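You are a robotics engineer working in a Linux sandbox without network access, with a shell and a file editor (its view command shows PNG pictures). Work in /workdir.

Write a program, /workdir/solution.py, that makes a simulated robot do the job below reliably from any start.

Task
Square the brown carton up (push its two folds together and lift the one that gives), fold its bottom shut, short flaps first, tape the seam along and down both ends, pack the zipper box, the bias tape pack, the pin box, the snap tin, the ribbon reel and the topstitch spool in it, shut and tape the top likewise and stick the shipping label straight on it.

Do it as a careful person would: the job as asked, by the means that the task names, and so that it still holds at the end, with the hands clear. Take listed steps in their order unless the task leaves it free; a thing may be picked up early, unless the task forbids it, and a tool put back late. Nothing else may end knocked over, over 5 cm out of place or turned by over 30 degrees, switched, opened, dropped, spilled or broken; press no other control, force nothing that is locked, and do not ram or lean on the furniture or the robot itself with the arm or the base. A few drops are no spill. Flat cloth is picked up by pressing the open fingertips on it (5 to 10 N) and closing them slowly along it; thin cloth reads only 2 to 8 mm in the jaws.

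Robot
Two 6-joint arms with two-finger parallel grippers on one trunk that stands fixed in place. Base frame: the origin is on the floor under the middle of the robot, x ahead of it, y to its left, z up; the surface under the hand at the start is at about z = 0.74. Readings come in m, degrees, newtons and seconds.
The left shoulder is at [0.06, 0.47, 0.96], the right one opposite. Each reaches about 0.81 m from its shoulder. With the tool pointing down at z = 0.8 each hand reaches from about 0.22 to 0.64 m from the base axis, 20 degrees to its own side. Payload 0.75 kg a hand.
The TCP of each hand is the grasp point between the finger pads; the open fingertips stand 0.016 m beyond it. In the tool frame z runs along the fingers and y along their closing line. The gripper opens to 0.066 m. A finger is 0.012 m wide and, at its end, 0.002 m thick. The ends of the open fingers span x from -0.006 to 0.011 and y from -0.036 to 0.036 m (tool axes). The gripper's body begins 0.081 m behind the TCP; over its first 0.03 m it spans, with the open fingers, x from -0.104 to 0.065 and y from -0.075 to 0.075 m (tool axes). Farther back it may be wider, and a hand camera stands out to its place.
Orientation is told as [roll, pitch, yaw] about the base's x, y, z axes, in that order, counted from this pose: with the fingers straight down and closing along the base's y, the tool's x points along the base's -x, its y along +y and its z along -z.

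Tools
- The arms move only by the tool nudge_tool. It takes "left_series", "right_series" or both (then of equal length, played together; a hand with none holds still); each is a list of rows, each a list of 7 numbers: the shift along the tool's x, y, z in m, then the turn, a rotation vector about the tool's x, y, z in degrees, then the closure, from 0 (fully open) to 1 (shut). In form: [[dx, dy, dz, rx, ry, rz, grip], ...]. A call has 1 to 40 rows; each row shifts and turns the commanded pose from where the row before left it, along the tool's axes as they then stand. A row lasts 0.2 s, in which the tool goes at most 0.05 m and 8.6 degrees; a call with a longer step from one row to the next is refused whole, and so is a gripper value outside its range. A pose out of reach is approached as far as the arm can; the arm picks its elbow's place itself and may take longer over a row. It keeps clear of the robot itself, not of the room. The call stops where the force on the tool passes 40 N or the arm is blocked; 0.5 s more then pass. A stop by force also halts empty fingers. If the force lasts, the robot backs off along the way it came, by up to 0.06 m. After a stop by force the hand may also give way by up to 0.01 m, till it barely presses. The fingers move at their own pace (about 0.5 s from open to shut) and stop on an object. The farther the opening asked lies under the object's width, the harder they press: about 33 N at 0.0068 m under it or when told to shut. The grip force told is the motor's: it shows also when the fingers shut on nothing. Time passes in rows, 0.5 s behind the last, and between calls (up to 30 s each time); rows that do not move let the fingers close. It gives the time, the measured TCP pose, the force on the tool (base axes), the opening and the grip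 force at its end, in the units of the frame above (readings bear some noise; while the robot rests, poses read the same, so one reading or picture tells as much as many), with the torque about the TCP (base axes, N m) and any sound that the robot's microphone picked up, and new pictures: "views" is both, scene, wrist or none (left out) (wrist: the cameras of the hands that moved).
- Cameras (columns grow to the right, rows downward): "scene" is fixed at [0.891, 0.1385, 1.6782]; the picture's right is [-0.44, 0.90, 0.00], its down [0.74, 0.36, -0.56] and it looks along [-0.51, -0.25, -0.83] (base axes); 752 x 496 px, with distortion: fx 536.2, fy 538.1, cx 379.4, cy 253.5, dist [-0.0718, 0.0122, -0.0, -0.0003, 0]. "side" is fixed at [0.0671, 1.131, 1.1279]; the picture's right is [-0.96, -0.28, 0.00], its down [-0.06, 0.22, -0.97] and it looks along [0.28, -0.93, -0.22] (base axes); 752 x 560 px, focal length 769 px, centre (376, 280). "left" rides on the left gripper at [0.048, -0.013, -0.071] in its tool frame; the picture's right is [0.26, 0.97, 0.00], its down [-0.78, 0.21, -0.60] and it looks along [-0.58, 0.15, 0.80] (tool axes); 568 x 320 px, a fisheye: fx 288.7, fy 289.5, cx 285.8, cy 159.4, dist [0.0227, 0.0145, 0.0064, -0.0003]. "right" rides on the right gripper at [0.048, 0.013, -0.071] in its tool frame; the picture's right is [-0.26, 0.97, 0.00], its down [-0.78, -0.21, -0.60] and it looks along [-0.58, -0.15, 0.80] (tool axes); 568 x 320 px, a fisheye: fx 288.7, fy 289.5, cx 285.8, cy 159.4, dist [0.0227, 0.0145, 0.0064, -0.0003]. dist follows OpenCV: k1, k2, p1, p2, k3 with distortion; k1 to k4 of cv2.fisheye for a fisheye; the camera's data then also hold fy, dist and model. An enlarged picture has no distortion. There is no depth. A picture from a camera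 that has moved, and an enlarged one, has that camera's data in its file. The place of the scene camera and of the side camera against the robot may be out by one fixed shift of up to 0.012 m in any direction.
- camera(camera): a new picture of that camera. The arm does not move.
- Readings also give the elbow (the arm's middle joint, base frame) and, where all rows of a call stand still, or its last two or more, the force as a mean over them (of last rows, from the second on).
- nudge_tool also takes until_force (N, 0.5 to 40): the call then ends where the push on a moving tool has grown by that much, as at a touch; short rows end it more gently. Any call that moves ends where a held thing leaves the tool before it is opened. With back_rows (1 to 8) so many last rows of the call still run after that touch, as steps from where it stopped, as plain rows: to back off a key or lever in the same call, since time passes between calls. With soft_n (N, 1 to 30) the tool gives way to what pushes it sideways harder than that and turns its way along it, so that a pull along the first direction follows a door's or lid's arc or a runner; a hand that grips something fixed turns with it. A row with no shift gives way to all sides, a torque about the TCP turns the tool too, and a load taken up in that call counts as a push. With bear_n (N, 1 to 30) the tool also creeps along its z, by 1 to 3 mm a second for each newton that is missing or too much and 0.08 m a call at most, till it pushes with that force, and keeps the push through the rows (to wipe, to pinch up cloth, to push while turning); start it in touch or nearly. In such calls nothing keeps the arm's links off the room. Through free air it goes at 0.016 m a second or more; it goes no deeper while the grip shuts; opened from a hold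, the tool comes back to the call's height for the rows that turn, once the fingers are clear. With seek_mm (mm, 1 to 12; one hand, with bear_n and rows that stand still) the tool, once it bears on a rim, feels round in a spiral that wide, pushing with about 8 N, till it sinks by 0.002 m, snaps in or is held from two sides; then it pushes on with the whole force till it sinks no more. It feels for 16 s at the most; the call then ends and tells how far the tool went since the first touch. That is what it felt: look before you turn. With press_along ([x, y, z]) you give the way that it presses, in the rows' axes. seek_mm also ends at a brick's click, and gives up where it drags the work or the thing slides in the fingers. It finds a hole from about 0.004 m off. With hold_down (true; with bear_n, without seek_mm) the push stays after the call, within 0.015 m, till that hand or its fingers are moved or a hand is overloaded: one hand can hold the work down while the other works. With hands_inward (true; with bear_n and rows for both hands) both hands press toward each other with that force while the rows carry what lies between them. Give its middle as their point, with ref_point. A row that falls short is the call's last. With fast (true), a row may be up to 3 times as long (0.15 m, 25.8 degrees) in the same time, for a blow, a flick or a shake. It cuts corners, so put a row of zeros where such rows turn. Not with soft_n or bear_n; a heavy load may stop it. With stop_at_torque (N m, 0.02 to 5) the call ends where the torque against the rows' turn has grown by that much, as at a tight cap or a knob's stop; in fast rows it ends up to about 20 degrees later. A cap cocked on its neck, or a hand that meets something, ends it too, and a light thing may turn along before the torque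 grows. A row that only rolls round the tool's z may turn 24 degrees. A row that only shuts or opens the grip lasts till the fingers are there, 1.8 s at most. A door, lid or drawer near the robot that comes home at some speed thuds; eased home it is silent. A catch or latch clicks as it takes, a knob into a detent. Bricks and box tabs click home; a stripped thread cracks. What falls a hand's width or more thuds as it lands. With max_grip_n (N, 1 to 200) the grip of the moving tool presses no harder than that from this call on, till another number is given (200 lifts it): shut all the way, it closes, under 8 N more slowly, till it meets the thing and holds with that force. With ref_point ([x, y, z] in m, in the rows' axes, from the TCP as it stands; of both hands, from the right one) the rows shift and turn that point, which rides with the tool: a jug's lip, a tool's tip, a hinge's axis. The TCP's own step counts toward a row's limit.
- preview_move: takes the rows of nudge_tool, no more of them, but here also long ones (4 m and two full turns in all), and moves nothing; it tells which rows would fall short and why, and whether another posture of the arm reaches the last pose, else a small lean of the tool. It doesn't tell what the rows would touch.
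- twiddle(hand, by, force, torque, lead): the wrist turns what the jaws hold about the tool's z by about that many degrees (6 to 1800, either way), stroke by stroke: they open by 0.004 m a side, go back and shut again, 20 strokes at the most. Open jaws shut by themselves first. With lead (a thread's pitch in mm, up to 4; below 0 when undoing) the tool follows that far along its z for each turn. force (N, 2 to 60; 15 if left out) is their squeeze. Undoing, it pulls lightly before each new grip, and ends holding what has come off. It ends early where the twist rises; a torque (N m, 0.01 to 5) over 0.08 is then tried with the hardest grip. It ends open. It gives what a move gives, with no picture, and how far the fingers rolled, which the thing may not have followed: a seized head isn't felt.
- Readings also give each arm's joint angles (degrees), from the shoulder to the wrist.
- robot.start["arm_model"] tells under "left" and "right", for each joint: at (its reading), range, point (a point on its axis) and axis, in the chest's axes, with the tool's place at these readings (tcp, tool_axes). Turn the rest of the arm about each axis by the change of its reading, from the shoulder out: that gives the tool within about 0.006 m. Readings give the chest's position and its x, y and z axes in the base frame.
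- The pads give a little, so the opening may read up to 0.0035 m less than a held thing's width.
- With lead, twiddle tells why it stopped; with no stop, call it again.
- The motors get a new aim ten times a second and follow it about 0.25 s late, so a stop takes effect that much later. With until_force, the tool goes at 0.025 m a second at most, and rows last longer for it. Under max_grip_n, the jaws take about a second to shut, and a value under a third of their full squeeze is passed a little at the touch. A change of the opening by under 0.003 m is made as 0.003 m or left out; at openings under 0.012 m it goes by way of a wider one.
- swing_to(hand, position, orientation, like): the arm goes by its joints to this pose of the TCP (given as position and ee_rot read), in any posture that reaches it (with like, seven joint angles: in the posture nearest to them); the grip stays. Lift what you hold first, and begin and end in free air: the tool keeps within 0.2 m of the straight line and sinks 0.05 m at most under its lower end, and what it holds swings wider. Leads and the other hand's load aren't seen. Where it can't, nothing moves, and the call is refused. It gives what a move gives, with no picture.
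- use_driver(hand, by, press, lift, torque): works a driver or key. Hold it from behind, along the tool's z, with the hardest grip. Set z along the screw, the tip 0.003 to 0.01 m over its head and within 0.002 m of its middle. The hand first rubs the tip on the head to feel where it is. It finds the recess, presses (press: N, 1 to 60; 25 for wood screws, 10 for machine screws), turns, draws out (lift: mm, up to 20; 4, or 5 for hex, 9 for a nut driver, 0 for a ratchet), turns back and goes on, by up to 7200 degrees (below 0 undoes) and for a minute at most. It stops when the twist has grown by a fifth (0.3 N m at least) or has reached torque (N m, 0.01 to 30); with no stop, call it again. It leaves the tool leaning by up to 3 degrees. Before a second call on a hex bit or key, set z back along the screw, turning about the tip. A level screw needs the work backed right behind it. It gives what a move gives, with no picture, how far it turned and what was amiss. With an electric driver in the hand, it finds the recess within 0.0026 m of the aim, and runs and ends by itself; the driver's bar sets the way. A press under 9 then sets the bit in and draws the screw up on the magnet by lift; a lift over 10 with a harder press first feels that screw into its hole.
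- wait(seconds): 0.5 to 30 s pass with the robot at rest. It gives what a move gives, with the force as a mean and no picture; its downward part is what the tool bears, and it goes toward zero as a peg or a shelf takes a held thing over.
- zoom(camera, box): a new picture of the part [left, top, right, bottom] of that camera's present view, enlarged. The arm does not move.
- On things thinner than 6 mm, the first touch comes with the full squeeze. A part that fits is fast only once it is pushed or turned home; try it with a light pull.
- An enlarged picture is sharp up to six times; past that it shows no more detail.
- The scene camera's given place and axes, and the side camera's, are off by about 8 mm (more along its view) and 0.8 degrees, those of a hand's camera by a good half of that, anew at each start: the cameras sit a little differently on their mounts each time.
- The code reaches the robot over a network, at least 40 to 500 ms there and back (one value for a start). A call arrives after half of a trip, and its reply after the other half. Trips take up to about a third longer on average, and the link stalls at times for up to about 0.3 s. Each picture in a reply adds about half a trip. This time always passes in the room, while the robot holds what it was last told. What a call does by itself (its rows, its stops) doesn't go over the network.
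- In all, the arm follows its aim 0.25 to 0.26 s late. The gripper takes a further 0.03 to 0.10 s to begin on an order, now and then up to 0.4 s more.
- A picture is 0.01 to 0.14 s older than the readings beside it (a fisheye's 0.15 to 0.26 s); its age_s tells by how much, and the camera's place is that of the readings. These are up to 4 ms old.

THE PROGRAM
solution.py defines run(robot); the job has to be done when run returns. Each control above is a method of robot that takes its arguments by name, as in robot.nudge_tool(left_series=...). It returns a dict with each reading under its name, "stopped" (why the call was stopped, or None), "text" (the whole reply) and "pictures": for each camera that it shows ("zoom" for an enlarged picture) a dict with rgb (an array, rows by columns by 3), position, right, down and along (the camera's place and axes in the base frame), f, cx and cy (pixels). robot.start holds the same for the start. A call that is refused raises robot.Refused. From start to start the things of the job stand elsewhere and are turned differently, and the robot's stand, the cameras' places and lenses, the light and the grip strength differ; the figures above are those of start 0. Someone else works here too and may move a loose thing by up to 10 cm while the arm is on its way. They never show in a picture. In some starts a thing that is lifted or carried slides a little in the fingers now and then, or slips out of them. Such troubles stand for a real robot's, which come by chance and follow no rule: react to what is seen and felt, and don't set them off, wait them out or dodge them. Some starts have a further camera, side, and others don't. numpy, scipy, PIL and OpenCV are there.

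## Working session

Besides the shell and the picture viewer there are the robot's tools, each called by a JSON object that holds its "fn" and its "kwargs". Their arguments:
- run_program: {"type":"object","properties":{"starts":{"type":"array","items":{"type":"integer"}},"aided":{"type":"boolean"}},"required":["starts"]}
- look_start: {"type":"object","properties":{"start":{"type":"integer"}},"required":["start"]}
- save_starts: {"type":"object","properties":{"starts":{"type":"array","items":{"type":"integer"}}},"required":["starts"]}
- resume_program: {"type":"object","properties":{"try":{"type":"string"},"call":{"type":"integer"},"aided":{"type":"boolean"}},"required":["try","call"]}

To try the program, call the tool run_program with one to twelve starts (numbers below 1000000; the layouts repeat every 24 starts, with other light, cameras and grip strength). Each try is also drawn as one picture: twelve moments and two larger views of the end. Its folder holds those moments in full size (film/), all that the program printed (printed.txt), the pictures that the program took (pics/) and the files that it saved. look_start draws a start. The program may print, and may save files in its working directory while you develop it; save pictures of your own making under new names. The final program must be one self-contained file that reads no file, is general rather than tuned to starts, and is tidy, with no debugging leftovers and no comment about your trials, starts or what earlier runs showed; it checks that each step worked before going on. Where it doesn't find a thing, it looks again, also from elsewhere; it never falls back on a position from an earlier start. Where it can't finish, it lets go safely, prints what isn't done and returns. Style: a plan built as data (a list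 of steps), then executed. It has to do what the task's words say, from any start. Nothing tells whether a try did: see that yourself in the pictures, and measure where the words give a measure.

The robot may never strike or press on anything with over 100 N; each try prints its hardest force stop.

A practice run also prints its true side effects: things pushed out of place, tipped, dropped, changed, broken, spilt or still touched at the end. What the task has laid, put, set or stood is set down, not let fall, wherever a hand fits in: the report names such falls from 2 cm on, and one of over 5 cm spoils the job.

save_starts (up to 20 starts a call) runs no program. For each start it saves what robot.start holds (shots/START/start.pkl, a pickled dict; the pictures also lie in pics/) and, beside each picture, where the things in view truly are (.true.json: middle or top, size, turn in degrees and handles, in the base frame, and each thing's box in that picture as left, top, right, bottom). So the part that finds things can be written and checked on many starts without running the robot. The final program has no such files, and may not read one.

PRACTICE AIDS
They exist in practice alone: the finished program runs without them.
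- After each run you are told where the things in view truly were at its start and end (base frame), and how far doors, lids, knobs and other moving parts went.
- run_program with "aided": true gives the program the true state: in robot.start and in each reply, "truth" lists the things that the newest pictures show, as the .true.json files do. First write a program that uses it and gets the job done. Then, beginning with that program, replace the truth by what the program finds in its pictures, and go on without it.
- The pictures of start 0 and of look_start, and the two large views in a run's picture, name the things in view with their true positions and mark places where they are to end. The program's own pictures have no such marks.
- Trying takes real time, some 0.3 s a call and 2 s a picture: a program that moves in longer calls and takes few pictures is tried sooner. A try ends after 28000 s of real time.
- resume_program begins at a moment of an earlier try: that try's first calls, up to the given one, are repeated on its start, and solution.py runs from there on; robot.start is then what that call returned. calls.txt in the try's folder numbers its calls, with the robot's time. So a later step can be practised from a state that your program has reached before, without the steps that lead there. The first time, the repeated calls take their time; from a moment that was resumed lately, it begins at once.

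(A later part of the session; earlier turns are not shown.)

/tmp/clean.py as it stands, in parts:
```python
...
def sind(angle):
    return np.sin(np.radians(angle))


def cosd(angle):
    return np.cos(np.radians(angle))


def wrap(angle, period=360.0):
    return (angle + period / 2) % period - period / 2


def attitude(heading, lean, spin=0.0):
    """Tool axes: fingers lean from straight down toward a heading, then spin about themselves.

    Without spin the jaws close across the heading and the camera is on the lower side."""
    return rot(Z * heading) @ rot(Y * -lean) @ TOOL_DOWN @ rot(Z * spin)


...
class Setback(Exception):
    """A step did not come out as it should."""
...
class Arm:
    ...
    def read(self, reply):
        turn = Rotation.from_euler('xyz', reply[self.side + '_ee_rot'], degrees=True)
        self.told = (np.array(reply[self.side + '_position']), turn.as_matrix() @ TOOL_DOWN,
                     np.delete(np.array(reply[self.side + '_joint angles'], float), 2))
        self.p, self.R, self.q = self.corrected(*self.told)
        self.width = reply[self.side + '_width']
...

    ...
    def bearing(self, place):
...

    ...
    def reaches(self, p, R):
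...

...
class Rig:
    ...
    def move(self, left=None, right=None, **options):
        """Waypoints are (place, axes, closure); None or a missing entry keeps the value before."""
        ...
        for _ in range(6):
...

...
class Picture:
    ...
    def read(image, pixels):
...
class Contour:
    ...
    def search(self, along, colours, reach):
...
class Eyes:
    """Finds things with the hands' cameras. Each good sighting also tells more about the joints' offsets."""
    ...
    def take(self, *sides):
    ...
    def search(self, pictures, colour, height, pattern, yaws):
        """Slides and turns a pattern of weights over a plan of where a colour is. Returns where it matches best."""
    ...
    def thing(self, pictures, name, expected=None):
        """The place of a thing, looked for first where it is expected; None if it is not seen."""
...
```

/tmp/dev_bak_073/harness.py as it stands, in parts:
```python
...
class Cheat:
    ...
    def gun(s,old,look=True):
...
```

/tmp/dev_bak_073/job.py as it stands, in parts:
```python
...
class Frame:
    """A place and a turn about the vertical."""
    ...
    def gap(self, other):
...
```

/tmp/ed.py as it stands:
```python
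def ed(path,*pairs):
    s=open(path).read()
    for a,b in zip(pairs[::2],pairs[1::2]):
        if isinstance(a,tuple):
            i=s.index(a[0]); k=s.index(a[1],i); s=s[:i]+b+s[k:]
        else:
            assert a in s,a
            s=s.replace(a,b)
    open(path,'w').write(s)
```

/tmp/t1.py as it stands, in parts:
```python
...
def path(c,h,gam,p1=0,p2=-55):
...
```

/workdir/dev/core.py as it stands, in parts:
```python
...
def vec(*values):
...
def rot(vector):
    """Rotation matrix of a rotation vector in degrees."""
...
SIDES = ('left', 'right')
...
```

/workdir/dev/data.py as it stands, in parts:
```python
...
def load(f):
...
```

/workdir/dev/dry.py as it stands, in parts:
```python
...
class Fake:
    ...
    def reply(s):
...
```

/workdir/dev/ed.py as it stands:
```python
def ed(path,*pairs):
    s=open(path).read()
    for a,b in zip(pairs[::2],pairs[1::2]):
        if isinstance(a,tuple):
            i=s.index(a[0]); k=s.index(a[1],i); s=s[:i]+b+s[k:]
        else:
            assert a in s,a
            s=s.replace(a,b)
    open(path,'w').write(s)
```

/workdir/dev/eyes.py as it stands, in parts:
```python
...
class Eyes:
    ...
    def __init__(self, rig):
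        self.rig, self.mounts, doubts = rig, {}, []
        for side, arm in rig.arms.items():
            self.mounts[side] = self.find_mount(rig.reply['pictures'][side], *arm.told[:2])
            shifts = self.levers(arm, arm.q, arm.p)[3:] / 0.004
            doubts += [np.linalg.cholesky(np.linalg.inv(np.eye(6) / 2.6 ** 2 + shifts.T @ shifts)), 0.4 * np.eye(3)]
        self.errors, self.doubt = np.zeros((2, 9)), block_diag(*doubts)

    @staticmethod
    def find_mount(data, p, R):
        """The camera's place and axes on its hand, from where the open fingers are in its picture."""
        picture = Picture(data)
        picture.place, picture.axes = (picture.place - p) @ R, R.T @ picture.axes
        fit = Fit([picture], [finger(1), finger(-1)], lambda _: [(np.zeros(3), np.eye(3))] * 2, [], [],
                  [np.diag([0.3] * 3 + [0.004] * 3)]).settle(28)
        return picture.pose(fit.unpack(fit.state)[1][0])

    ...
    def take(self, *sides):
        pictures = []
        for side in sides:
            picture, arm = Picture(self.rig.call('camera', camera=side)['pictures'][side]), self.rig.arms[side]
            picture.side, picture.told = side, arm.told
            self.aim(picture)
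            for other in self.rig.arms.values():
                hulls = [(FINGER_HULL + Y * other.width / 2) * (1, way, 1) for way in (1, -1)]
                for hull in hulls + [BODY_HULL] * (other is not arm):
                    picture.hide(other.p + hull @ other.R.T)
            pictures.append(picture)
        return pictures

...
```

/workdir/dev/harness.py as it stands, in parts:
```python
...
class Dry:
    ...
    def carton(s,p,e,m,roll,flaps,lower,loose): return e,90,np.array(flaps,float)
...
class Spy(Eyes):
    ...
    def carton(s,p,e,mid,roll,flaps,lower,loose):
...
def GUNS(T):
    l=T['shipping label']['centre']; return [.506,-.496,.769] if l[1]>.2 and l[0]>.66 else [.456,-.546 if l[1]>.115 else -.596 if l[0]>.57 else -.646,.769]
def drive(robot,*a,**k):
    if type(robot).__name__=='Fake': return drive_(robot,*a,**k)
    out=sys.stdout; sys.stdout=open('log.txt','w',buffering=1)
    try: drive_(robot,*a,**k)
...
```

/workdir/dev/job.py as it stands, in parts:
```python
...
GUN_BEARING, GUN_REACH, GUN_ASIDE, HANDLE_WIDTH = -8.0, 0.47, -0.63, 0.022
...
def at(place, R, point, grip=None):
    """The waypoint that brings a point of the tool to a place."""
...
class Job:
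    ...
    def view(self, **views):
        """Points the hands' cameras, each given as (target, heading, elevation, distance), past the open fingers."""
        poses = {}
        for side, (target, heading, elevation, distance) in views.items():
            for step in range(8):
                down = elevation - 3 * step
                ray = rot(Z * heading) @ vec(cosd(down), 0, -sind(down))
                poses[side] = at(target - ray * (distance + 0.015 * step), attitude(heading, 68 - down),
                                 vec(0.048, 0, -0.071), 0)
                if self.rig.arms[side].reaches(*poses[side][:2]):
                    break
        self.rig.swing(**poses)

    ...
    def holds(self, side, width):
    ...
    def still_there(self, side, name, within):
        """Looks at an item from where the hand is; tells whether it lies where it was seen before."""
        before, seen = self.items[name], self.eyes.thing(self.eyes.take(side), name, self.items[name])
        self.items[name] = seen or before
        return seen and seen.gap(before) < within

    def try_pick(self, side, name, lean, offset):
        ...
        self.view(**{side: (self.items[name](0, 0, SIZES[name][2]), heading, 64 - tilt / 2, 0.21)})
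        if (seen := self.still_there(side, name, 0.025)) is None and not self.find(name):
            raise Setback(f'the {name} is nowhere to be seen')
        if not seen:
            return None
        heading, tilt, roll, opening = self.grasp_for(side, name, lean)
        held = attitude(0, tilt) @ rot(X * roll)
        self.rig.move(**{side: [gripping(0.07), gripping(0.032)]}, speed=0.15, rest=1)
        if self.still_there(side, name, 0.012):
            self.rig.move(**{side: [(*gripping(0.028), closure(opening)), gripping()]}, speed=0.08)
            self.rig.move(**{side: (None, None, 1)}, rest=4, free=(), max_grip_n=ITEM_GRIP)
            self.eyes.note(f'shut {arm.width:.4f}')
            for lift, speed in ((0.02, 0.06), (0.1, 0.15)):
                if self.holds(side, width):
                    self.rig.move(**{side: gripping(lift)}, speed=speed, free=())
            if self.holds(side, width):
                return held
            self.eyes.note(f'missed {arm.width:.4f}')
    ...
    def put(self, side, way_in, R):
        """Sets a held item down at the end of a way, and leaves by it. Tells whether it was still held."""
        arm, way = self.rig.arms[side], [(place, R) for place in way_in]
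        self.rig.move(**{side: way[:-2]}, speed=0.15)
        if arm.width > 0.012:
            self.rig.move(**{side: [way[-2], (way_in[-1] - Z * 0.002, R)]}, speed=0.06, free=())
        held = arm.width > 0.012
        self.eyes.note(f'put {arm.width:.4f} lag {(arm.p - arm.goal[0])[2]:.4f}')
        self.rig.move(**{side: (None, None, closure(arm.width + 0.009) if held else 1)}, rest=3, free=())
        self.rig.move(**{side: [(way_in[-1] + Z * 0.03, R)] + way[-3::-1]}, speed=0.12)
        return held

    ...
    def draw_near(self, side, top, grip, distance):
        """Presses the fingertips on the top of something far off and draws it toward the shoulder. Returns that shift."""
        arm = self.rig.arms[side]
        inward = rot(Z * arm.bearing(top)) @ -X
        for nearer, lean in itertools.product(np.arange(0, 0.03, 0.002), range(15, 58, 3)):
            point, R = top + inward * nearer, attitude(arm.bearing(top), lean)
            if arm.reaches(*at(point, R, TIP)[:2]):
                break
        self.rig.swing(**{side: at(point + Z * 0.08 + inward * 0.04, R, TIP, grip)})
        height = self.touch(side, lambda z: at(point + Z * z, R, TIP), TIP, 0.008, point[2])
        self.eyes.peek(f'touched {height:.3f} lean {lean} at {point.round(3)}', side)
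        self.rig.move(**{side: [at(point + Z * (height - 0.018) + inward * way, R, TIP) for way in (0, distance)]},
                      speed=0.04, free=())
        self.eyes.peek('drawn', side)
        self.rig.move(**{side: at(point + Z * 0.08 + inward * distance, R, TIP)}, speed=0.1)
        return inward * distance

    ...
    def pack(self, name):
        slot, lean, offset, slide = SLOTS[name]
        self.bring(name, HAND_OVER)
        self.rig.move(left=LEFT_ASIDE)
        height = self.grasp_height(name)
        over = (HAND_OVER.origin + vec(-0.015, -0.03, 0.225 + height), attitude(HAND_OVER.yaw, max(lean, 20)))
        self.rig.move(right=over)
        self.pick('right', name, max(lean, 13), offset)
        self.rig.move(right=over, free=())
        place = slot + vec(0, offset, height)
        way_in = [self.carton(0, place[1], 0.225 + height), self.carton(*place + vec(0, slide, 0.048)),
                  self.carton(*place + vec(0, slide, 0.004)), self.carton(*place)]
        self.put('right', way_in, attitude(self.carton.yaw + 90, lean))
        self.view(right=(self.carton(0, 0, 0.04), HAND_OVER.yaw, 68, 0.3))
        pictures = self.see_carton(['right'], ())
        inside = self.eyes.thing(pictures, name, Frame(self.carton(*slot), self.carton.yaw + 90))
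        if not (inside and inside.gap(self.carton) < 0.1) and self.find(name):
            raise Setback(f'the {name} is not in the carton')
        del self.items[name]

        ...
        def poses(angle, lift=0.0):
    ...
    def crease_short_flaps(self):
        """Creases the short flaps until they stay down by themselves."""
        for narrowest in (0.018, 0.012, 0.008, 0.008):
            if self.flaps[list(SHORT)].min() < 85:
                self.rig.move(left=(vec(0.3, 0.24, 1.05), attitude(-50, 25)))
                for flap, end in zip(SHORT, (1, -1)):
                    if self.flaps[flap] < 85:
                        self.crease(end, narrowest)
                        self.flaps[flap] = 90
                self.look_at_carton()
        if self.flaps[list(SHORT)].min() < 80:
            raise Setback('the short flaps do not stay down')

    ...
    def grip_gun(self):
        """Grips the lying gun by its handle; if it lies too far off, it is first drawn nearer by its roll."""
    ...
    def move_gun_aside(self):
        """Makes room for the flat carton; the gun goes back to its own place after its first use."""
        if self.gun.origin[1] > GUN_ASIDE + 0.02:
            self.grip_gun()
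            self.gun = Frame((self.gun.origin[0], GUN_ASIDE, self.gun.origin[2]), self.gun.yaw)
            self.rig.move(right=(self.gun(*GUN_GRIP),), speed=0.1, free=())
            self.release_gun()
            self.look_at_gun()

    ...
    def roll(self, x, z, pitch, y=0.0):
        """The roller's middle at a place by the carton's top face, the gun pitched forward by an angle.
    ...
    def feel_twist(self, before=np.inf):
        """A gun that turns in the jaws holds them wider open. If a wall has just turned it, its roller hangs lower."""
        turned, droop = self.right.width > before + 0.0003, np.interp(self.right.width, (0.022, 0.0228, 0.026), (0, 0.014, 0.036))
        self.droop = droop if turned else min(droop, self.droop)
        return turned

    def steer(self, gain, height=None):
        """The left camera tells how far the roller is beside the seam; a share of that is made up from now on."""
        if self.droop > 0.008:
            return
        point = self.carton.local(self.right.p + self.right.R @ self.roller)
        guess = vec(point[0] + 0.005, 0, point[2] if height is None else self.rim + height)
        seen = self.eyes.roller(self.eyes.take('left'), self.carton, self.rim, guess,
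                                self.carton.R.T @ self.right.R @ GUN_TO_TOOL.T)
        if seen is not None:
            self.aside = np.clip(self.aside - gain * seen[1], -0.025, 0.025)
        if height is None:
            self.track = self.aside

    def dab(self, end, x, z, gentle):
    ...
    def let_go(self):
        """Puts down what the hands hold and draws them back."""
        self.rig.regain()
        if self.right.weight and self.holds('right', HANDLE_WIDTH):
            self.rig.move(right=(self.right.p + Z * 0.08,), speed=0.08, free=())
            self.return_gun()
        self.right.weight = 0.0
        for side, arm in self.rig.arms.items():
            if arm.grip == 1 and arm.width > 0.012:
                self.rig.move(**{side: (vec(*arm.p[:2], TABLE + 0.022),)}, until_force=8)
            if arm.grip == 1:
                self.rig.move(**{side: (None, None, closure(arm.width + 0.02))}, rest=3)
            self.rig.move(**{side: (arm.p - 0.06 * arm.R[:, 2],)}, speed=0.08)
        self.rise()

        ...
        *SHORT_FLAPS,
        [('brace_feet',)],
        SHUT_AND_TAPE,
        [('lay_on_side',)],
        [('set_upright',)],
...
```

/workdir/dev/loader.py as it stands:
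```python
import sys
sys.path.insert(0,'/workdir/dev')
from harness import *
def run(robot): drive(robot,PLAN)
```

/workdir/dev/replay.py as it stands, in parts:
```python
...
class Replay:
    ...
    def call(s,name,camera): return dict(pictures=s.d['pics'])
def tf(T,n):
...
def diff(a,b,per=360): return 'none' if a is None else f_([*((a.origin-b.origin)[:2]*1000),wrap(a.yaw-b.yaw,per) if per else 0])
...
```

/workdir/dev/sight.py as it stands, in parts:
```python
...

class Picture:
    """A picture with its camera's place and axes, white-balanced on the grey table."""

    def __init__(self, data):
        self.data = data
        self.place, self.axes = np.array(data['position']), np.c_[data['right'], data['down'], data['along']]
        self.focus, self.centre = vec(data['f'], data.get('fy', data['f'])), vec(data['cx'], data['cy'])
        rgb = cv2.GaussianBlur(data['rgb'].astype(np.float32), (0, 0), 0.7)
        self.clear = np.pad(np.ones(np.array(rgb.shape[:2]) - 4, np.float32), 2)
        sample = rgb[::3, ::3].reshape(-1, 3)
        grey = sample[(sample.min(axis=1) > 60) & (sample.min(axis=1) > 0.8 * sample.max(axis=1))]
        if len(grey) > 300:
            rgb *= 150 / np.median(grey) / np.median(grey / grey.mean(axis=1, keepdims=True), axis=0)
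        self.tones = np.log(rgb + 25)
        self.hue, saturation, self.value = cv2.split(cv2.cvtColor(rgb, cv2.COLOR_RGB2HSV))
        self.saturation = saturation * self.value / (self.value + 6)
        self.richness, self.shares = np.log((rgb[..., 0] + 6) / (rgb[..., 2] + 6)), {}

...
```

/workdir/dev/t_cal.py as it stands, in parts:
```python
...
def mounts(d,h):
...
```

View /tmp/m.png

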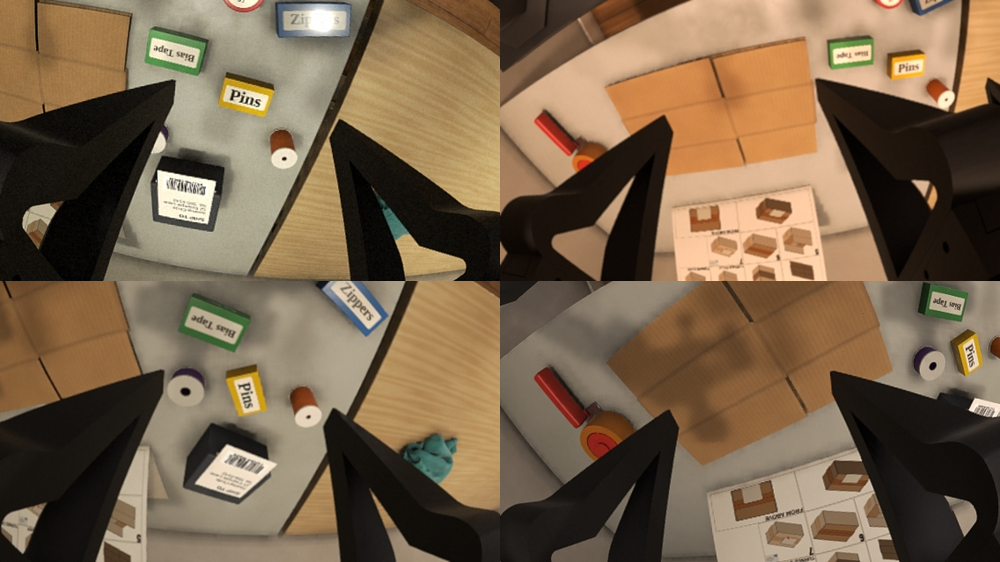

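```bash
cd /workdir/dev; export OMP_NUM_THREADS=1 OPENBLAS_NUM_THREADS=1; python3 - <<'E'
from ed import ed
ed('sight.py',
'''class Picture:
    """A picture with its camera's place and axes, white-balanced on the grey table."""

    def __init__(self, data):''',
'''def colour_cast(rgb):
    """How the light and a camera tint grey, from the least coloured parts of a picture of the table."""
    sample = cv2.GaussianBlur(rgb.astype(np.float32), (0, 0), 1.5).reshape(-1, 3)
    sample = sample[sample.min(axis=1) > np.quantile(sample.min(axis=1), 0.5)]
    evenness = sample.min(axis=1) / sample.max(axis=1)
    grey = sample[evenness > 0.93 * np.quantile(evenness, 0.85)]
    return np.median(grey / grey.mean(axis=1, keepdims=True), axis=0)


class Picture:
    """A picture with its camera's place and axes, white-balanced on the grey table."""

    def __init__(self, data, cast=1.0):''',
"rgb = cv2.GaussianBlur(data['rgb'].astype(np.float32), (0, 0), 0.7)",
"rgb = cv2.GaussianBlur(np.float32(data['rgb'] / cast), (0, 0), 0.7)")
ed('eyes.py',
'''        self.rig, self.mounts, doubts = rig, {}, []
''','''        self.rig, self.mounts, doubts = rig, {}, []
        self.casts = {side: colour_cast(rig.reply['pictures'][side]['rgb']) for side in SIDES}
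''',
'''self.find_mount(rig.reply['pictures'][side], *arm.told[:2])''',
'''self.find_mount(Picture(rig.reply['pictures'][side], self.casts[side]), *arm.told[:2])''',
'''    def find_mount(data, p, R):''','''    def find_mount(picture, p, R):''',
'''        picture = Picture(data)
''','',
'''            picture, arm = Picture(self.rig.call('camera', camera=side)['pictures'][side]), self.rig.arms[side]
''','''            picture = Picture(self.rig.call('camera', camera=side)['pictures'][side], self.casts[side])
            arm = self.rig.arms[side]
''')
ed('job.py',
'''            for step in range(8):
                down = elevation - 3 * step
                ray = rot(Z * heading) @ vec(cosd(down), 0, -sind(down))
                poses[side] = at(target - ray * (distance + 0.015 * step), attitude(heading, 68 - down),
                                 vec(0.048, 0, -0.071), 0)
                if self.rig.arms[side].reaches(*poses[side][:2]):
                    break
''','''            arm = self.rig.arms[side]
            for share, step in itertools.product((0, 0.2, 0.4), range(8)):
                facing, down = heading + share * wrap(arm.bearing(target) - heading), elevation - 3 * step
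                ray = rot(Z * facing) @ vec(cosd(down), 0, -sind(down))
                poses[side] = at(target - ray * (distance + 0.015 * step), attitude(facing, 68 - down),
                                 vec(0.048, 0, -0.071), 0)
                if arm.reaches(*poses[side][:2]):
                    break
''',
'''        if self.still_there(side, name, 0.012):
''','''        if self.still_there(side, name, 0.012) is not False:
''',
'''        """Looks at an item from where the hand is; tells whether it lies where it was seen before."""
''','''        """Looks at an item from where the hand is; tells whether it lies where it was before, or None if it is unseen."""
''',
'''        return seen and seen.gap(before) < within
''','''        return seen and bool(seen.gap(before) < within)
''',
'''[way[-2], (way_in[-1] - Z * 0.002, R)]}, speed=0.06, free=())''',
'''[way[-2], (way_in[-1] - Z * 0.002, R)]}, speed=0.06, free=(), until_force=28)''',
'''        place = slot + vec(0, offset, height)
        way_in = [self.carton(0, place[1], 0.225 + height), self.carton(*place + vec(0, slide, 0.048)),
                  self.carton(*place + vec(0, slide, 0.004)), self.carton(*place)]
        self.put('right', way_in, attitude(self.carton.yaw + 90, lean))
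''','''        x, y, z = slot + vec(0, offset, height)
        way_in = [(0, y, 0.225 + height), (0, y + slide, z + 0.06), (x, y + slide, z + 0.04), (x, y + slide, z + 0.004), (x, y, z)]
        self.put('right', [self.carton(*point) for point in way_in], attitude(self.carton.yaw + 90, lean))
''',
'(0.018, 0.012, 0.008, 0.008)','(0.0155, 0.011, 0.008, 0.008)',
'''        [('brace_feet',)],
''','''        [('brace_feet',)],
        [('crease_short_flaps',)],
''',
'''        if self.gun.origin[1] > GUN_ASIDE + 0.02:
            self.grip_gun()
            self.gun = Frame((self.gun.origin[0], GUN_ASIDE, self.gun.origin[2]), self.gun.yaw)
''','''        aside = max(GUN_ASIDE, self.gun_home.origin[1] - 0.11)
        if self.gun.origin[1] > aside + 0.02:
            self.grip_gun()
            self.gun = Frame((self.gun.origin[0], aside, self.gun.origin[2]), self.gun.yaw)
''',
'''        turned, droop = self.right.width > before + 0.0003''',
'''        if self.right.width > before + 0.004:
            raise Setback('the tape gun slid in the fingers')
        turned, droop = self.right.width > before + 0.0003''',
'''        if self.right.weight and self.holds('right', HANDLE_WIDTH):
            self.rig.move(right=(self.right.p''','''        if self.right.weight and self.right.width > 0.012:
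            self.rig.move(right=(self.right.p''')
ed('harness.py',"l=T['shipping label']['centre']; return ","l=T['shipping label']['centre']\n    import os\n    if os.environ.get('GUN'): return [*eval(os.environ['GUN']),.769]\n    return ")
E
cat > /tmp/wb3.py <<'E'
import sys,pickle; sys.path.insert(0,'/workdir/dev')
from sight import *
for k in range(24):
    st=pickle.load(open(f'/workdir/shots/{k}/start.pkl','rb')); print(k,*['%.2f,%.2f'%(c[0]/c[2],c[1]) for c in (colour_cast(st['pictures'][s]['rgb']) for s in SIDES)],end=' | ')
E
python3 /tmp/wb3.py; echo; cat replay.py | head -40; grep -n "steer" job.py; grep -n "dab\|roller" ../runs/084_start2/log.txt | head -60
```

```text
0 1.13,1.03 1.20,1.03 | 1 1.13,1.01 1.16,1.00 | 2 1.08,1.01 1.03,1.01 | 3 1.11,1.02 1.24,1.00 | 4 1.19,1.04 1.53,0.99 | 5 1.10,1.01 1.04,1.02 | 6 1.18,1.03 1.14,1.03 | 7 1.08,1.02 1.20,1.01 | 8 1.04,1.02 1.17,1.01 | 9 1.15,1.04 1.10,1.03 | 10 1.09,1.02 1.07,1.01 | 11 1.16,1.02 1.23,1.01 | 12 1.16,1.01 1.20,1.02 | 13 1.08,1.02 1.10,1.03 | 14 1.19,1.01 1.09,1.02 | 15 1.28,1.02 1.28,1.01 | 16 1.06,1.02 1.09,1.02 | 17 1.20,1.02 1.18,1.02 | 18 1.11,1.02 1.22,1.01 | 19 1.04,1.02 1.07,1.00 | 20 1.12,1.01 1.18,1.02 | 21 1.10,1.01 1.11,1.01 | 22 1.10,1.01 1.14,1.02 | 23 1.21,1.02 1.18,1.01 | 
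"""offline rig for saved looks"""
from eyes import *
from vt import *
np.set_printoptions(precision=2,suppress=True,linewidth=170)
f_=lambda v:','.join('%d'%round(x) for x in v)
OFF=pickle.load(open('/workdir/dev/st/offsets.pkl','rb'))
class Replay:
    def __init__(s,k):
        s.reply=pickle.load(open(f'/workdir/shots/{k%24}/start.pkl','rb')) if isinstance(k,int) else k; s.arms={h:Arm(h) for h in SIDES}; s.k=k
        for a in s.arms.values(): a.read(s.reply)
        s.left,s.right=s.arms.values()
    def at(s,d):
        s.d=d
        for h,a in s.arms.items():
            r=d['arms'][h]; a.told=r.get('told') or (r['p'],r['R'],r['q']); a.p,a.R,a.q=a.corrected(*a.told); a.width=r['width']
    def call(s,name,camera): return dict(pictures=s.d['pics'])
def tf(T,n):
    t=T[{'tape gun':'red tape gun','label':'shipping label'}.get(n,n)]; return Frame((*t['centre'][:2],TABLE+RAISED.get(n,0)),t['yaw']+90*(n=='label'))
def diff(a,b,per=360): return 'none' if a is None else f_([*((a.origin-b.origin)[:2]*1000),wrap(a.yaw-b.yaw,per) if per else 0])
def tcperr(rig):
    out=[]
    for h,a in rig.arms.items():
        if (rig.k,h) not in OFF: continue
        for R in (attitude(0,0),attitude(45*a.sign,45)):
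            q=a.joints(vec(.43,-.1*a.sign,.8),R); out.append('%.1f'%(np.linalg.norm(a.chain(q+a.offsets)[0]-a.chain(q+OFF[rig.k,h][:6])[0])*1000))
    return ' '.join(out)
892:    def steer(self, gain, height=None):
935:        self.steer(0.8)
939:        self.steer(0.8)
945:                self.steer(0.7, 0.016)
58:   [237] roller guess 117,0,30 seen 101,-3,29 s0.66 aside 0 w 21.6 true 108,-5,30
60:   [241] dab 0.000 -0.041 lag 0.027 w 0.0219: read 140,2,-46 true 134,-8,-51 carton -3,-5,136 0
62:   [245] dab 0.000 -0.028 lag 0.026 w 0.0219: read 139,2,-34 true 134,-11,-40 carton -3,-5,136 0
63:   [249] dab 0.000 -0.014 lag 0.026 w 0.0219: read 139,3,-20 true 134,-11,-26 carton -3,-5,136 0
65:   [253] dab 0.000 0.000 lag 0.025 w 0.0219: read 138,3,-5 true 134,-10,-12 carton -3,-5,136 0
67:   [257] dab 0.000 0.014 lag 0.015 w 0.0219: read 128,3,15 true 123,-12,11 carton -3,-5,136 0
68:   [260] roller guess 117,0,35 seen 120,-4,38 s0.65 aside 2 w 21.9 true 112,-8,29
69:   [263] roller guess 114,0,12 seen 159,-6,14 s0.59 aside 4 w 21.6 true 105,-9,12
71:   [265] roller guess 81,0,12 seen 69,-6,13 s0.73 aside 9 w 21.9 true 68,-13,12
73:   [267] roller guess 57,0,12 seen 45,-7,12 s0.71 aside 13 w 21.6 true 45,-10,12
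75:   [269] roller guess 30,0,12 seen 41,0,13 s0.41 aside 18 w 21.6 true 24,-6,12
81:   [279] dab 0.000 0.010 lag 0.012 w 0.0221: read -124,28,2 true -129,-25,-9 carton 7,-5,136 2
82:   [281] dab 0.006 0.010 lag 0.011 w 0.0221: read -117,27,2 true -124,-31,-9 carton 14,-6,136 3
83:   [283] dab 0.013 0.010 lag 0.008 w 0.0221: read -107,27,1 true -114,-32,-10 carton 23,-2,136 5
84:   [287] dab 0.000 -0.004 lag -0.000 w 0.0221: read -112,27,-14 true -120,-31,-24 carton 23,-2,136 5
85:   [289] dab 0.010 -0.004 lag 0.004 w 0.0221: read -106,26,-13 true -114,-32,-24 carton 23,-2,136 5
86:   [291] dab 0.020 -0.004 lag 0.008 w 0.0221: read -100,25,-12 true -108,-32,-24 carton 27,-1,136 7
87:   [295] dab 0.000 -0.018 lag -0.000 w 0.0221: read -112,26,-25 true -120,-31,-37 carton 27,-1,136 7
88:   [297] dab 0.010 -0.018 lag 0.000 w 0.0221: read -102,26,-25 true -111,-31,-37 carton 27,-1,136 7
89:   [299] dab 0.020 -0.018 lag 0.009 w 0.0221: read -101,26,-26 true -109,-32,-37 carton 27,-1,136 7
90:   [303] dab 0.000 -0.032 lag -0.001 w 0.0221: read -111,27,-40 true -120,-31,-50 carton 27,-1,136 7
91:   [305] dab 0.010 -0.032 lag -0.001 w 0.0221: read -101,27,-39 true -110,-31,-50 carton 27,-1,136 7
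92:   [307] dab 0.020 -0.032 lag 0.009 w 0.0221: read -101,27,-39 true -108,-32,-51 carton 28,0,136 7
93:   [311] dab 0.000 -0.044 lag -0.001 w 0.0221: read -111,26,-52 true -119,-32,-63 carton 28,0,136 7
94:   [313] dab 0.010 -0.044 lag -0.001 w 0.0221: read -101,27,-53 true -110,-31,-63 carton 28,0,136 7
95:   [315] dab 0.020 -0.044 lag 0.009 w 0.0221: read -101,28,-53 true -108,-31,-64 carton 28,0,136 7
96:   [319] dab 0.000 0.010 lag -0.001 w 0.0221: read -111,27,2 true -120,-31,-11 carton 28,0,136 7
97:   [321] dab 0.010 0.010 lag -0.000 w 0.0221: read -102,26,2 true -110,-31,-11 carton 28,0,136 7
98:   [323] dab 0.020 0.010 lag 0.009 w 0.0221: read -101,27,1 true -109,-31,-11 carton 28,0,136 7
99:   [327] dab 0.000 -0.004 lag -0.000 w 0.0221: read -112,26,-12 true -120,-31,-23 carton 28,0,136 7
100:   [329] dab 0.010 -0.004 lag -0.001 w 0.0221: read -101,27,-13 true -110,-30,-26 carton 28,0,136 7
101:   [331] dab 0.020 -0.004 lag 0.009 w 0.0221: read -101,26,-11 true -108,-31,-24 carton 28,0,136 7
102:   [335] dab 0.000 -0.018 lag -0.001 w 0.0221: read -111,26,-25 true -120,-31,-36 carton 28,0,136 7
103:   [337] dab 0.010 -0.018 lag -0.001 w 0.0221: read -101,26,-25 true -110,-31,-36 carton 28,0,136 7
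104:   [339] dab 0.020 -0.018 lag 0.009 w 0.0221: read -101,27,-26 true -108,-31,-37 carton 28,0,136 7
105:   [343] dab 0.000 -0.032 lag -0.002 w 0.0221: read -110,26,-40 true -120,-31,-53 carton 28,0,136 7
106:   [345] dab 0.010 -0.032 lag -0.001 w 0.0221: read -101,26,-40 true -109,-32,-50 carton 28,0,136 7
107:   [347] dab 0.020 -0.032 lag 0.008 w 0.0221: read -100,26,-39 true -108,-31,-50 carton 29,-1,136 7
108:   [351] dab 0.000 -0.044 lag -0.002 w 0.0221: read -110,27,-51 true -118,-31,-62 carton 29,-1,136 7
109:   [353] dab 0.010 -0.044 lag -0.002 w 0.0221: read -100,26,-51 true -108,-31,-62 carton 29,-1,136 7
110:   [355] dab 0.020 -0.044 lag 0.009 w 0.0221: read -101,27,-50 true -109,-30,-62 carton 29,-1,136 7
126:   [400] roller guess 114,0,30 seen 96,-2,30 s0.67 aside 0 w 21.6 true 108,-4,29
128:   [404] dab 0.000 -0.041 lag 0.024 w 0.0221: read 137,-3,-45 true 133,-9,-52 carton -3,-4,136 -0
130:   [408] dab 0.000 -0.028 lag 0.022 w 0.0223: read 135,-2,-29 true 133,-6,-38 carton -3,-6,136 -1
131:   [412] dab 0.000 -0.014 lag 0.022 w 0.0223: read 135,-1,-17 true 133,-7,-29 carton -3,-6,136 -1
132:   [414] dab 0.002 -0.014 lag 0.023 w 0.0225: read 134,-2,-16 true 132,-7,-30 carton -3,-6,136 -1
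134:   [418] dab 0.000 0.000 lag 0.020 w 0.0225: read 133,-2,-4 true 132,-6,-18 carton -3,-6,136 -1
135:   [422] dab 0.000 0.014 lag 0.020 w 0.0225: read 133,0,9 true 133,-4,-8 carton -4,-6,136 -1
136:   [424] dab 0.004 0.014 lag 0.024 w 0.0228: read 133,-1,10 true 132,-7,-7 carton -4,-6,136 -1
137:   [427] roller guess 116,0,36 seen 110,8,34 s0.57 aside 1 w 22.8 true 122,9,21
139:   [430] roller guess 114,0,12 seen 101,4,12 s0.58 aside -4 w 21.6 true 109,1,12
141:   [432] roller guess 79,0,12 seen 62,-1,12 s0.85 aside -7 w 21.6 true 69,-10,12
143:   [434] roller guess 54,0,12 seen 43,-5,12 s0.77 aside -6 w 21.6 true 45,-8,12
145:   [436] roller guess 30,0,12 seen 20,-7,12 s0.50 aside -2 w 21.6 true 24,-5,12
150:   [446] dab 0.000 0.010 lag 0.011 w 0.0219: read -123,19,11 true -126,-16,6 carton 5,-6,136 1
151:   [448] dab 0.010 0.010 lag 0.001 w 0.0216: read -103,18,15 true -106,-19,11 carton 5,-6,136 1
152:   [450] dab 0.020 0.010 lag 0.002 w 0.0216: read -94,18,15 true -96,-18,12 carton 5,-6,136 1
154:   [454] dab 0.000 -0.004 lag 0.013 w 0.0216: read -125,20,-10 true -127,-18,-12 carton 11,-6,136 2
156:   [458] dab 0.000 -0.018 lag 0.012 w 0.0216: read -124,19,-24 true -126,-18,-25 carton 11,-6,136 2
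158:   [462] dab 0.000 -0.032 lag 0.012 w 0.0216: read -124,19,-39 true -127,-19,-43 carton 11,-6,136 2
```

```bash
cd /workdir/dev; export OMP_NUM_THREADS=1 OPENBLAS_NUM_THREADS=1; python3 - <<'E'
from ed import ed
ed('job.py',
'''        """The left camera tells how far the roller is beside the seam; a share of that is made up from now on."""
        if self.droop > 0.008:
            return
''','''        """Returns how far the left camera sees the roller beside the seam; a share of that is made up from now on."""
        if self.droop > 0.008:
            return 0.0
''',
'''        if seen is not None:
            self.aside = np.clip(self.aside - gain * seen[1], -0.025, 0.025)
        if height is None:
            self.track = self.aside
''','''        stray = 0.0 if seen is None else seen[1]
        self.aside = np.clip(self.aside - gain * stray, -0.025, 0.025)
        if height is None:
            self.track = self.aside
        return stray

    def hop(self, x, z, pitch):
        """Lifts a roller that runs astray, and sets it down on the seam again."""
        self.rig.move(right=self.roll(x, 0.028, pitch), speed=0.04, free=())
        self.steer(0.8)
        self.rig.move(right=[self.roll(x, 0.028, pitch), self.roll(x, z, pitch)], speed=0.04, free=())
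''',
'''                self.steer(0.7, 0.016)
''','''                if abs(self.steer(0.7, 0.016)) > 0.0055 and pitch < 10:
                    self.hop(x, z, pitch)
''')
E
cd ..; cp dev/loader.py solution.py; (GUN=.457,-.446 python3 dev/dry.py 19 > /tmp/d19.txt 2>&1 &  python3 dev/dry.py 13 > /tmp/d13.txt 2>&1; wait); grep -v "^==" /tmp/d19.txt | cut -c1-170 | head -50; echo; grep -v "^==" /tmp/d13.txt | cut -c1-170 | head -40
cat > /tmp/t4.py <<'E'
import sys; sys.path.insert(0,'/workdir/dev')
from replay import *
import glob
r=Replay(4); e=Eyes(r)
for f in sorted(glob.glob('/workdir/runs/084_start4/look03[89]*.pkl')):
    d=pickle.load(open(f,'rb'))
    if d['tag']!='take' or 'pin box' not in d['T']: continue
    for p in d['pics'].values(): p['rgb']=cv2.imdecode(p['rgb'],1)
    e.errors=d['errors']
    for a,er in zip(r.arms.values(),e.errors): a.offsets=er[:6]
    r.at(d); t=tf(d['T'],'pin box'); s=e.thing(e.take(*d['pics']),'pin box',Frame(t.origin+(.004,.003,0),t.yaw)); print(f[-8:],list(d['pics']),diff(s,t),round(e.sure,2))
E
python3 /tmp/t4.py
```

```text
   goal [ 0.49 -0.16  0.74] -111 room 0.002 from [ 0.408 -0.072  0.74 ] -69.0 -0.121
   near [1041, 554] r.tip/f-1=-1@19/28
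   near [1041, 556] r.d405/f1=3@7/14 hands=3@7/14
   near [1041, 615] l.d405/f1=2@10/11 r.d405/f1=5@10/11
   short (1048, 1041, 594, 579) right 12
   near [594, 583] l.tip/w1=-2@0/1
   short (1048, 1041, 594, 584) right 4
   short (1048, 1041, 594, 584) right 16
   near [1041, 595] l.tip/w1=-1@0/1
   near [701, 688] hands=17@8/10 l.cube/box=-2@9/10
   near [701, 689] hands=17@0/3
   near [1041, 709] l.cube/box=5@0/8
   near [1041, 955] hands=5@3/11
   short (1048, 1041, 722, 579) right 12
   short (1048, 1041, 722, 584) right 4
   short (1048, 1041, 722, 584) right 16
   near [701, 688] hands=17@8/10 l.cube/box=-2@9/10
   near [701, 689] hands=17@0/3
   near [1041, 709] l.cube/box=3@0/8
   near [1041, 955] hands=5@3/11
dry ok, t=1356

   goal [ 0.49 -0.19  0.74] -111 room 0.009 from [ 0.427 -0.105  0.74 ] -90.0 -0.106
   near [1041, 554] r.tip/f-1=-1@18/28
   near [1041, 556] r.d405/f1=3@7/14 hands=3@7/14
   near [1041, 615] l.d405/f1=2@10/11 r.d405/f1=5@10/11
   short (1048, 1041, 594, 579) right 12
   near [594, 583] l.tip/w1=-2@0/1
   short (1048, 1041, 594, 584) right 4
   short (1048, 1041, 594, 584) right 16
   near [1041, 595] l.tip/w1=-1@0/1
   near [701, 688] hands=17@8/10 l.cube/box=-2@9/10
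   near [701, 689] hands=17@0/3
   near [1041, 709] l.cube/box=5@0/8
   near [1041, 955] hands=5@3/11
   short (1048, 1041, 722, 579) right 12
   short (1048, 1041, 722, 584) right 4
   short (1048, 1041, 722, 584) right 16
   near [701, 688] hands=17@8/10 l.cube/box=-2@9/10
   near [701, 689] hands=17@0/3
   near [1041, 709] l.cube/box=3@0/8
   near [1041, 955] hands=4@3/11
dry ok, t=1388
0391.pkl ['right'] 4,0,0 0.92
0393.pkl ['right'] 2,-1,0 0.84
0396.pkl ['right'] 4,0,0 0.94
0398.pkl ['right'] 2,0,0 0.95
```

```bash
cd /workdir; export OMP_NUM_THREADS=1 OPENBLAS_NUM_THREADS=1; python3 dev/build.py; cat > dev/lint.py <<'E'
import symtable,builtins,re,ast,importlib.util
src=open('/workdir/solution.py').read()
sp=importlib.util.spec_from_file_location('sol','/workdir/solution.py'); m=importlib.util.module_from_spec(sp); sp.loader.exec_module(m)
used=set()
def walk(t):
    for s in t.get_symbols():
        if s.is_global() and s.is_referenced():
            used.add(s.get_name())
            if not hasattr(m,s.get_name()) and not hasattr(builtins,s.get_name()): print('undefined',s.get_name(),t.get_name())
    for c in t.get_children(): walk(c)
walk(symtable.symtable(src,'s','exec'))
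T=ast.parse(src)
names=[n.id for n in ast.walk(T) if isinstance(n,ast.Name) and isinstance(n.ctx,ast.Load)]
print('unused globals',[n for n in vars(m) if n not in names and not n.startswith('__')])
stored={n.attr for n in ast.walk(T) if isinstance(n,ast.Attribute) and isinstance(n.ctx,ast.Store)}|{n.name for n in ast.walk(T) if isinstance(n,ast.FunctionDef)}
loaded={n.attr for n in ast.walk(T) if isinstance(n,ast.Attribute) and isinstance(n.ctx,ast.Load)}
print('self attrs never set',{n.attr for n in ast.walk(T) if isinstance(n,ast.Attribute) and isinstance(n.value,ast.Name) and n.value.id=='self'}-stored)
print('never loaded',{a for a in stored-loaded-set(names) if f"'{a}'" not in src})
print([ (i,l.strip()[:60]) for i,l in enumerate(src.split('\n'),1) if re.search(r'peek|eyes\.note|\.last\b|\.sure\b|truth',l)])
print('long',[(i,len(l)) for i,l in enumerate(src.split('\n'),1) if len(l)>130])
E
python3 dev/lint.py; python3 - <<'E'
import sys,pickle,importlib.util
sp=importlib.util.spec_from_file_location('sol','/workdir/solution.py'); m=importlib.util.module_from_spec(sp); sp.loader.exec_module(m)
class R:
    start=pickle.load(open('/workdir/shots/4/start.pkl','rb'))
r=m.Rig(R); e=m.Eyes(r); print(e.casts,e.mounts['right'][0])
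E
```

```text
1990 lines; longest 136
undefined sizes top
undefined size top
undefined xs top
undefined ys top
undefined z top
undefined x top
undefined y top
undefined name top
unused globals ['run']
self attrs never set set()
never loaded {'run', '__call__', '__init__'}
[]
long [(587, 132), (1263, 131), (1880, 136)]
{'left': array([1.0677233, 1.0362614, 0.8948585], dtype=float32), 'right': array([1.2129512 , 0.99116766, 0.7944888 ], dtype=float32)} [ 0.0513695   0.01762489 -0.07703293]
```

{"fn": "run_program", "kwargs": {"starts": [24,25,26,27,28,29,30,31,32,33,34,35]}}

```text
start 24: the program ran to its end; ended at 1464 s after 688 calls; force stops 0; side effects: none; picture: runs/085_start24/film.png
truly, at the start (base frame, m): brown carton middle [0.405, -0.165, 0.742], turned -70.0 degrees; zipper box middle [0.32, 0.252, 0.754], turned -30.0 degrees; brown carton inside top [0.363, -0.18, 0.828], turned -70.0 degrees; bias tape pack middle [0.349, 0.028, 0.751], turned -89.0 degrees; pin box middle [0.407, 0.156, 0.752], turned -176.0 degrees; snap tin middle [0.445, 0.071, 0.755], turned 22.0 degrees; ribbon reel middle [0.293, 0.12, 0.754], turned 166.0 degrees; topstitch spool middle [0.522, 0.187, 0.768], turned 111.0 degrees; shipping label middle [0.615, 0.09, 0.815], turned -96.0 degrees; brown carton left bottom flap middle [0.309, -0.162, 0.749], turned to 0.0 degrees (shut 90.0, open 0.0); brown carton left wall middle [0.393, -0.132, 0.749], turned to 2.0 degrees (shut 90.0, open 0.0); brown carton front bottom flap middle [0.317, -0.197, 0.742], turned to 0.0 degrees (shut 90.0, open 0.0); label feeder middle [0.641, 0.087, 0.777], turned -96.0 degrees; brown carton left top flap middle [0.478, -0.102, 0.749], turned to 0.0 degrees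 (shut 90.0, open 0.0); brown carton front top flap middle [0.493, -0.134, 0.742], turned to 0.0 degrees (shut 90.0, open 0.0); brown carton back bottom flap middle [0.374, -0.357, 0.752], turned to 0.0 degrees (shut 90.0, open 0.0)
truly, at the end (base frame, m): brown carton middle [0.486, -0.078, 0.792], turned -44.0 degrees; zipper box middle [0.392, -0.151, 0.781], turned 50.0 degrees; brown carton inside top [0.426, -0.14, 0.748], turned -44.0 degrees; bias tape pack middle [0.386, -0.144, 0.757], turned 48.0 degrees; pin box middle [0.418, -0.193, 0.758], turned -132.0 degrees; ribbon reel middle [0.446, -0.089, 0.76], turned -104.0 degrees; topstitch spool middle [0.459, -0.096, 0.801], turned -65.0 degrees; shipping label middle [0.615, 0.09, 0.815], turned -96.0 degrees; brown carton front top flap middle [0.463, -0.102, 0.87], turned to 51.3 degrees (shut 90.0, open 0.0); brown carton left top flap middle [0.373, -0.086, 0.838], turned to 91.0 degrees (shut 90.0, open 0.0); brown carton back top flap middle [0.393, -0.182, 0.87], turned to 52.1 degrees (shut 90.0, open 0.0); brown carton left wall middle [0.341, -0.057, 0.792], turned to 87.8 degrees (shut 90.0, open 0.0); brown carton right top flap middle [0.483, -0.198, 0.838], turned to 91.1 degrees (shut 90.0, open 0.0); brown carton back wall middle [0.369, -0.206, 0.792], turned to 92.2 degrees (shut 90.0, open 0.0); brown carton left bottom flap middle [0.373, -0.086, 0.745], turned to 89.7 degrees (shut 90.0, open 0.0); brown carton front bottom flap middle [0.456, -0.108, 0.742], turned to 90.0 degrees (shut 90.0, open 0.0)
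truly, parts that move: brown carton left bottom flap turns from 90 (shut) to 0 (open) degrees: 0 at the start, -16.8 to 159.6 on the way, 89.7 at the end; brown carton left wall turns from 90 (shut) to 0 (open) degrees: 2 at the start, 2 to 135 on the way, 87.8 at the end; brown carton front bottom flap turns from 90 (shut) to 0 (open) degrees: 0 at the start, -1.4 to 90.4 on the way, 90 at the end; brown carton left top flap turns from 90 (shut) to 0 (open) degrees: 0 at the start, 0 to 160.3 on the way, 91 at the end; brown carton front top flap turns from 90 (shut) to 0 (open) degrees: 0 at the start, -94.4 to 90.3 on the way, 51.3 at the end; brown carton back bottom flap turns from 90 (shut) to 0 (open) degrees: 0 at the start, -1.5 to 90.4 on the way, 90 at the end; brown carton back wall turns from 90 (shut) to 0 (open) degrees: 178 at the start, 45 to 178 on the way, 92.2 at the end; brown carton back top flap turns from 90 (shut) to 0 (open) degrees: 0 at the start, -93.6 to 90.4 on the way, 52.1 at the end
Setback in "pack topstitch spool": the topstitch spool slipped from the fingers
Setback in "lay tape": stopped in row 12 (right hand): the held thing left the tool; the commanded pose is now the measured one
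Setback in "take gun": the tape gun is nowhere to be seen
Setback in "take gun": the tape gun is nowhere to be seen
Setback in "take gun": the tape gun is nowhere to be seen
Not done: fold long flaps, take gun, lay tape, return gun, check tape, stick label, check label

start 25: the program ran to its end; ended at 2100 s after 933 calls; force stops 2, the hardest at 60 N; side effects: none; picture: runs/085_start25/film.png
truly, at the start (base frame, m): brown carton middle [0.441, -0.142, 0.742], turned -107.0 degrees; zipper box middle [0.391, 0.118, 0.754], turned -111.0 degrees; brown carton inside top [0.398, -0.129, 0.828], turned -107.0 degrees; bias tape pack middle [0.545, 0.119, 0.751], turned 45.0 degrees; pin box middle [0.304, 0.055, 0.752], turned -75.0 degrees; snap tin middle [0.44, 0.295, 0.755], turned 85.0 degrees; ribbon reel middle [0.36, 0.25, 0.754], turned -15.0 degrees; topstitch spool middle [0.571, 0.226, 0.768], turned 61.0 degrees; shipping label middle [0.67, 0.126, 0.815], turned -112.0 degrees; brown carton left bottom flap middle [0.365, -0.082, 0.749], turned to 0.0 degrees (shut 90.0, open 0.0); brown carton front bottom flap middle [0.351, -0.114, 0.742], turned to 0.0 degrees (shut 90.0, open 0.0); brown carton back bottom flap middle [0.301, -0.277, 0.752], turned to 0.0 degrees (shut 90.0, open 0.0); brown carton left wall middle [0.451, -0.108, 0.749], turned to 2.0 degrees (shut 90.0, open 0.0); brown carton back wall middle [0.391, -0.304, 0.752], turned to 178.0 degrees (shut 90.0, open 0.0); brown carton left top flap middle [0.537, -0.134, 0.749], turned to 0.0 degrees (shut 90.0, open 0.0); brown carton front top flap middle [0.53, -0.169, 0.742], turned to 0.0 degrees (shut 90.0, open 0.0)
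truly, at the end (base frame, m): brown carton middle [0.532, -0.094, 0.792], turned -41.0 degrees; zipper box middle [0.441, -0.177, 0.781], turned 53.0 degrees; brown carton inside top [0.474, -0.159, 0.748], turned -41.0 degrees; bias tape pack middle [0.435, -0.165, 0.757], turned 51.0 degrees; pin box middle [0.472, -0.213, 0.758], turned 52.0 degrees; snap tin middle [0.513, -0.157, 0.761], turned 154.0 degrees; ribbon reel middle [0.491, -0.106, 0.76], turned 72.0 degrees; topstitch spool middle [0.506, -0.112, 0.801], turned 134.0 degrees; shipping label middle [0.499, -0.14, 0.845], turned -132.0 degrees; brown carton left top flap middle [0.419, -0.108, 0.838], turned to 91.0 degrees (shut 90.0, open 0.0); brown carton back top flap middle [0.45, -0.196, 0.843], turned to 90.2 degrees (shut 90.0, open 0.0); brown carton front top flap middle [0.503, -0.126, 0.843], turned to 90.3 degrees (shut 90.0, open 0.0); brown carton left wall middle [0.385, -0.081, 0.792], turned to 87.8 degrees (shut 90.0, open 0.0); brown carton back wall middle [0.422, -0.228, 0.792], turned to 92.2 degrees (shut 90.0, open 0.0); brown carton right top flap middle [0.535, -0.214, 0.837], turned to 92.2 degrees (shut 90.0, open 0.0); brown carton left bottom flap middle [0.419, -0.108, 0.745], turned to 89.7 degrees (shut 90.0, open 0.0)
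truly, parts that move: brown carton left bottom flap turns from 90 (shut) to 0 (open) degrees: 0 at the start, -18.7 to 164.4 on the way, 89.7 at the end; brown carton front bottom flap turns from 90 (shut) to 0 (open) degrees: 0 at the start, -1.5 to 90.5 on the way, 90 at the end; brown carton back bottom flap turns from 90 (shut) to 0 (open) degrees: 0 at the start, -1.4 to 90.4 on the way, 90 at the end; brown carton left wall turns from 90 (shut) to 0 (open) degrees: 2 at the start, 2 to 135 on the way, 87.8 at the end; brown carton back wall turns from 90 (shut) to 0 (open) degrees: 178 at the start, 45 to 178 on the way, 92.2 at the end; brown carton left top flap turns from 90 (shut) to 0 (open) degrees: 0 at the start, 0 to 171.5 on the way, 91 at the end; brown carton front top flap turns from 90 (shut) to 0 (open) degrees: 0 at the start, -92.1 to 90.3 on the way, 90.3 at the end; brown carton back top flap turns from 90 (shut) to 0 (open) degrees: 0 at the start, -94 to 90.4 on the way, 90.2 at the end
Setback in "check tape": the tape has gaps
Setback in "lay on side": stopped in row 5 (right hand): the force on the tool passed its limit at 60 N (the readings are from after the stop); the commanded pose is now the measured one
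Setback in "lay on side": stopped in row 5 (right hand): the force on the tool passed its limit at 50 N (the readings are from after the stop); the commanded pose is now the measured one
Setback in "check tape": the tape has gaps
The carton is packed, taped and labelled.

start 26: the program ran to its end; ended at 891 s after 359 calls; force stops 0; side effects: none; picture: runs/085_start26/film.png
truly, at the start (base frame, m): brown carton middle [0.455, -0.216, 0.742], turned -72.0 degrees; zipper box middle [0.33, 0.227, 0.754], turned -79.0 degrees; brown carton inside top [0.413, -0.229, 0.828], turned -72.0 degrees; bias tape pack middle [0.377, 0.045, 0.751], turned -110.0 degrees; pin box middle [0.291, 0.013, 0.752], turned -98.0 degrees; snap tin middle [0.521, 0.231, 0.755], turned -124.0 degrees; ribbon reel middle [0.48, 0.065, 0.754], turned 91.0 degrees; topstitch spool middle [0.438, 0.164, 0.768], turned 23.0 degrees; shipping label middle [0.587, 0.105, 0.815], turned -90.0 degrees; label feeder middle [0.613, 0.105, 0.777], turned -90.0 degrees; brown carton left bottom flap middle [0.359, -0.21, 0.749], turned to 0.0 degrees (shut 90.0, open 0.0); brown carton front bottom flap middle [0.366, -0.245, 0.742], turned to 0.0 degrees (shut 90.0, open 0.0); brown carton left wall middle [0.444, -0.182, 0.749], turned to 2.0 degrees (shut 90.0, open 0.0); brown carton left top flap middle [0.53, -0.154, 0.749], turned to 0.0 degrees (shut 90.0, open 0.0)
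truly, at the end (base frame, m): brown carton middle [0.508, -0.253, 0.792], turned -86.0 degrees; zipper box middle [0.454, 0.438, 0.754], turned -1.0 degrees; brown carton inside top [0.422, -0.259, 0.748], turned -86.0 degrees; bias tape pack middle [0.36, 0.38, 0.751], turned -1.0 degrees; pin box middle [0.365, 0.516, 0.752], turned -1.0 degrees; snap tin middle [0.521, 0.231, 0.755], turned -124.0 degrees; ribbon reel middle [0.372, 0.656, 0.754], turned 104.0 degrees; topstitch spool middle [0.438, 0.164, 0.768], turned 23.0 degrees; shipping label middle [0.587, 0.105, 0.815], turned -90.0 degrees; brown carton back top flap middle [0.335, -0.272, 0.886], turned to -1.5 degrees (shut 90.0, open 0.0); brown carton left top flap middle [0.415, -0.154, 0.88], turned to 18.1 degrees (shut 90.0, open 0.0); brown carton right top flap middle [0.431, -0.384, 0.882], turned to -0.0 degrees (shut 90.0, open 0.0); brown carton front top flap middle [0.508, -0.253, 0.886], turned to 0.9 degrees (shut 90.0, open 0.0); brown carton back wall middle [0.336, -0.272, 0.792], turned to 92.3 degrees (shut 90.0, open 0.0); brown carton left wall middle [0.413, -0.141, 0.792], turned to 87.7 degrees (shut 90.0, open 0.0); brown carton right wall middle [0.43, -0.384, 0.792], turned to 87.7 degrees (shut 90.0, open 0.0)
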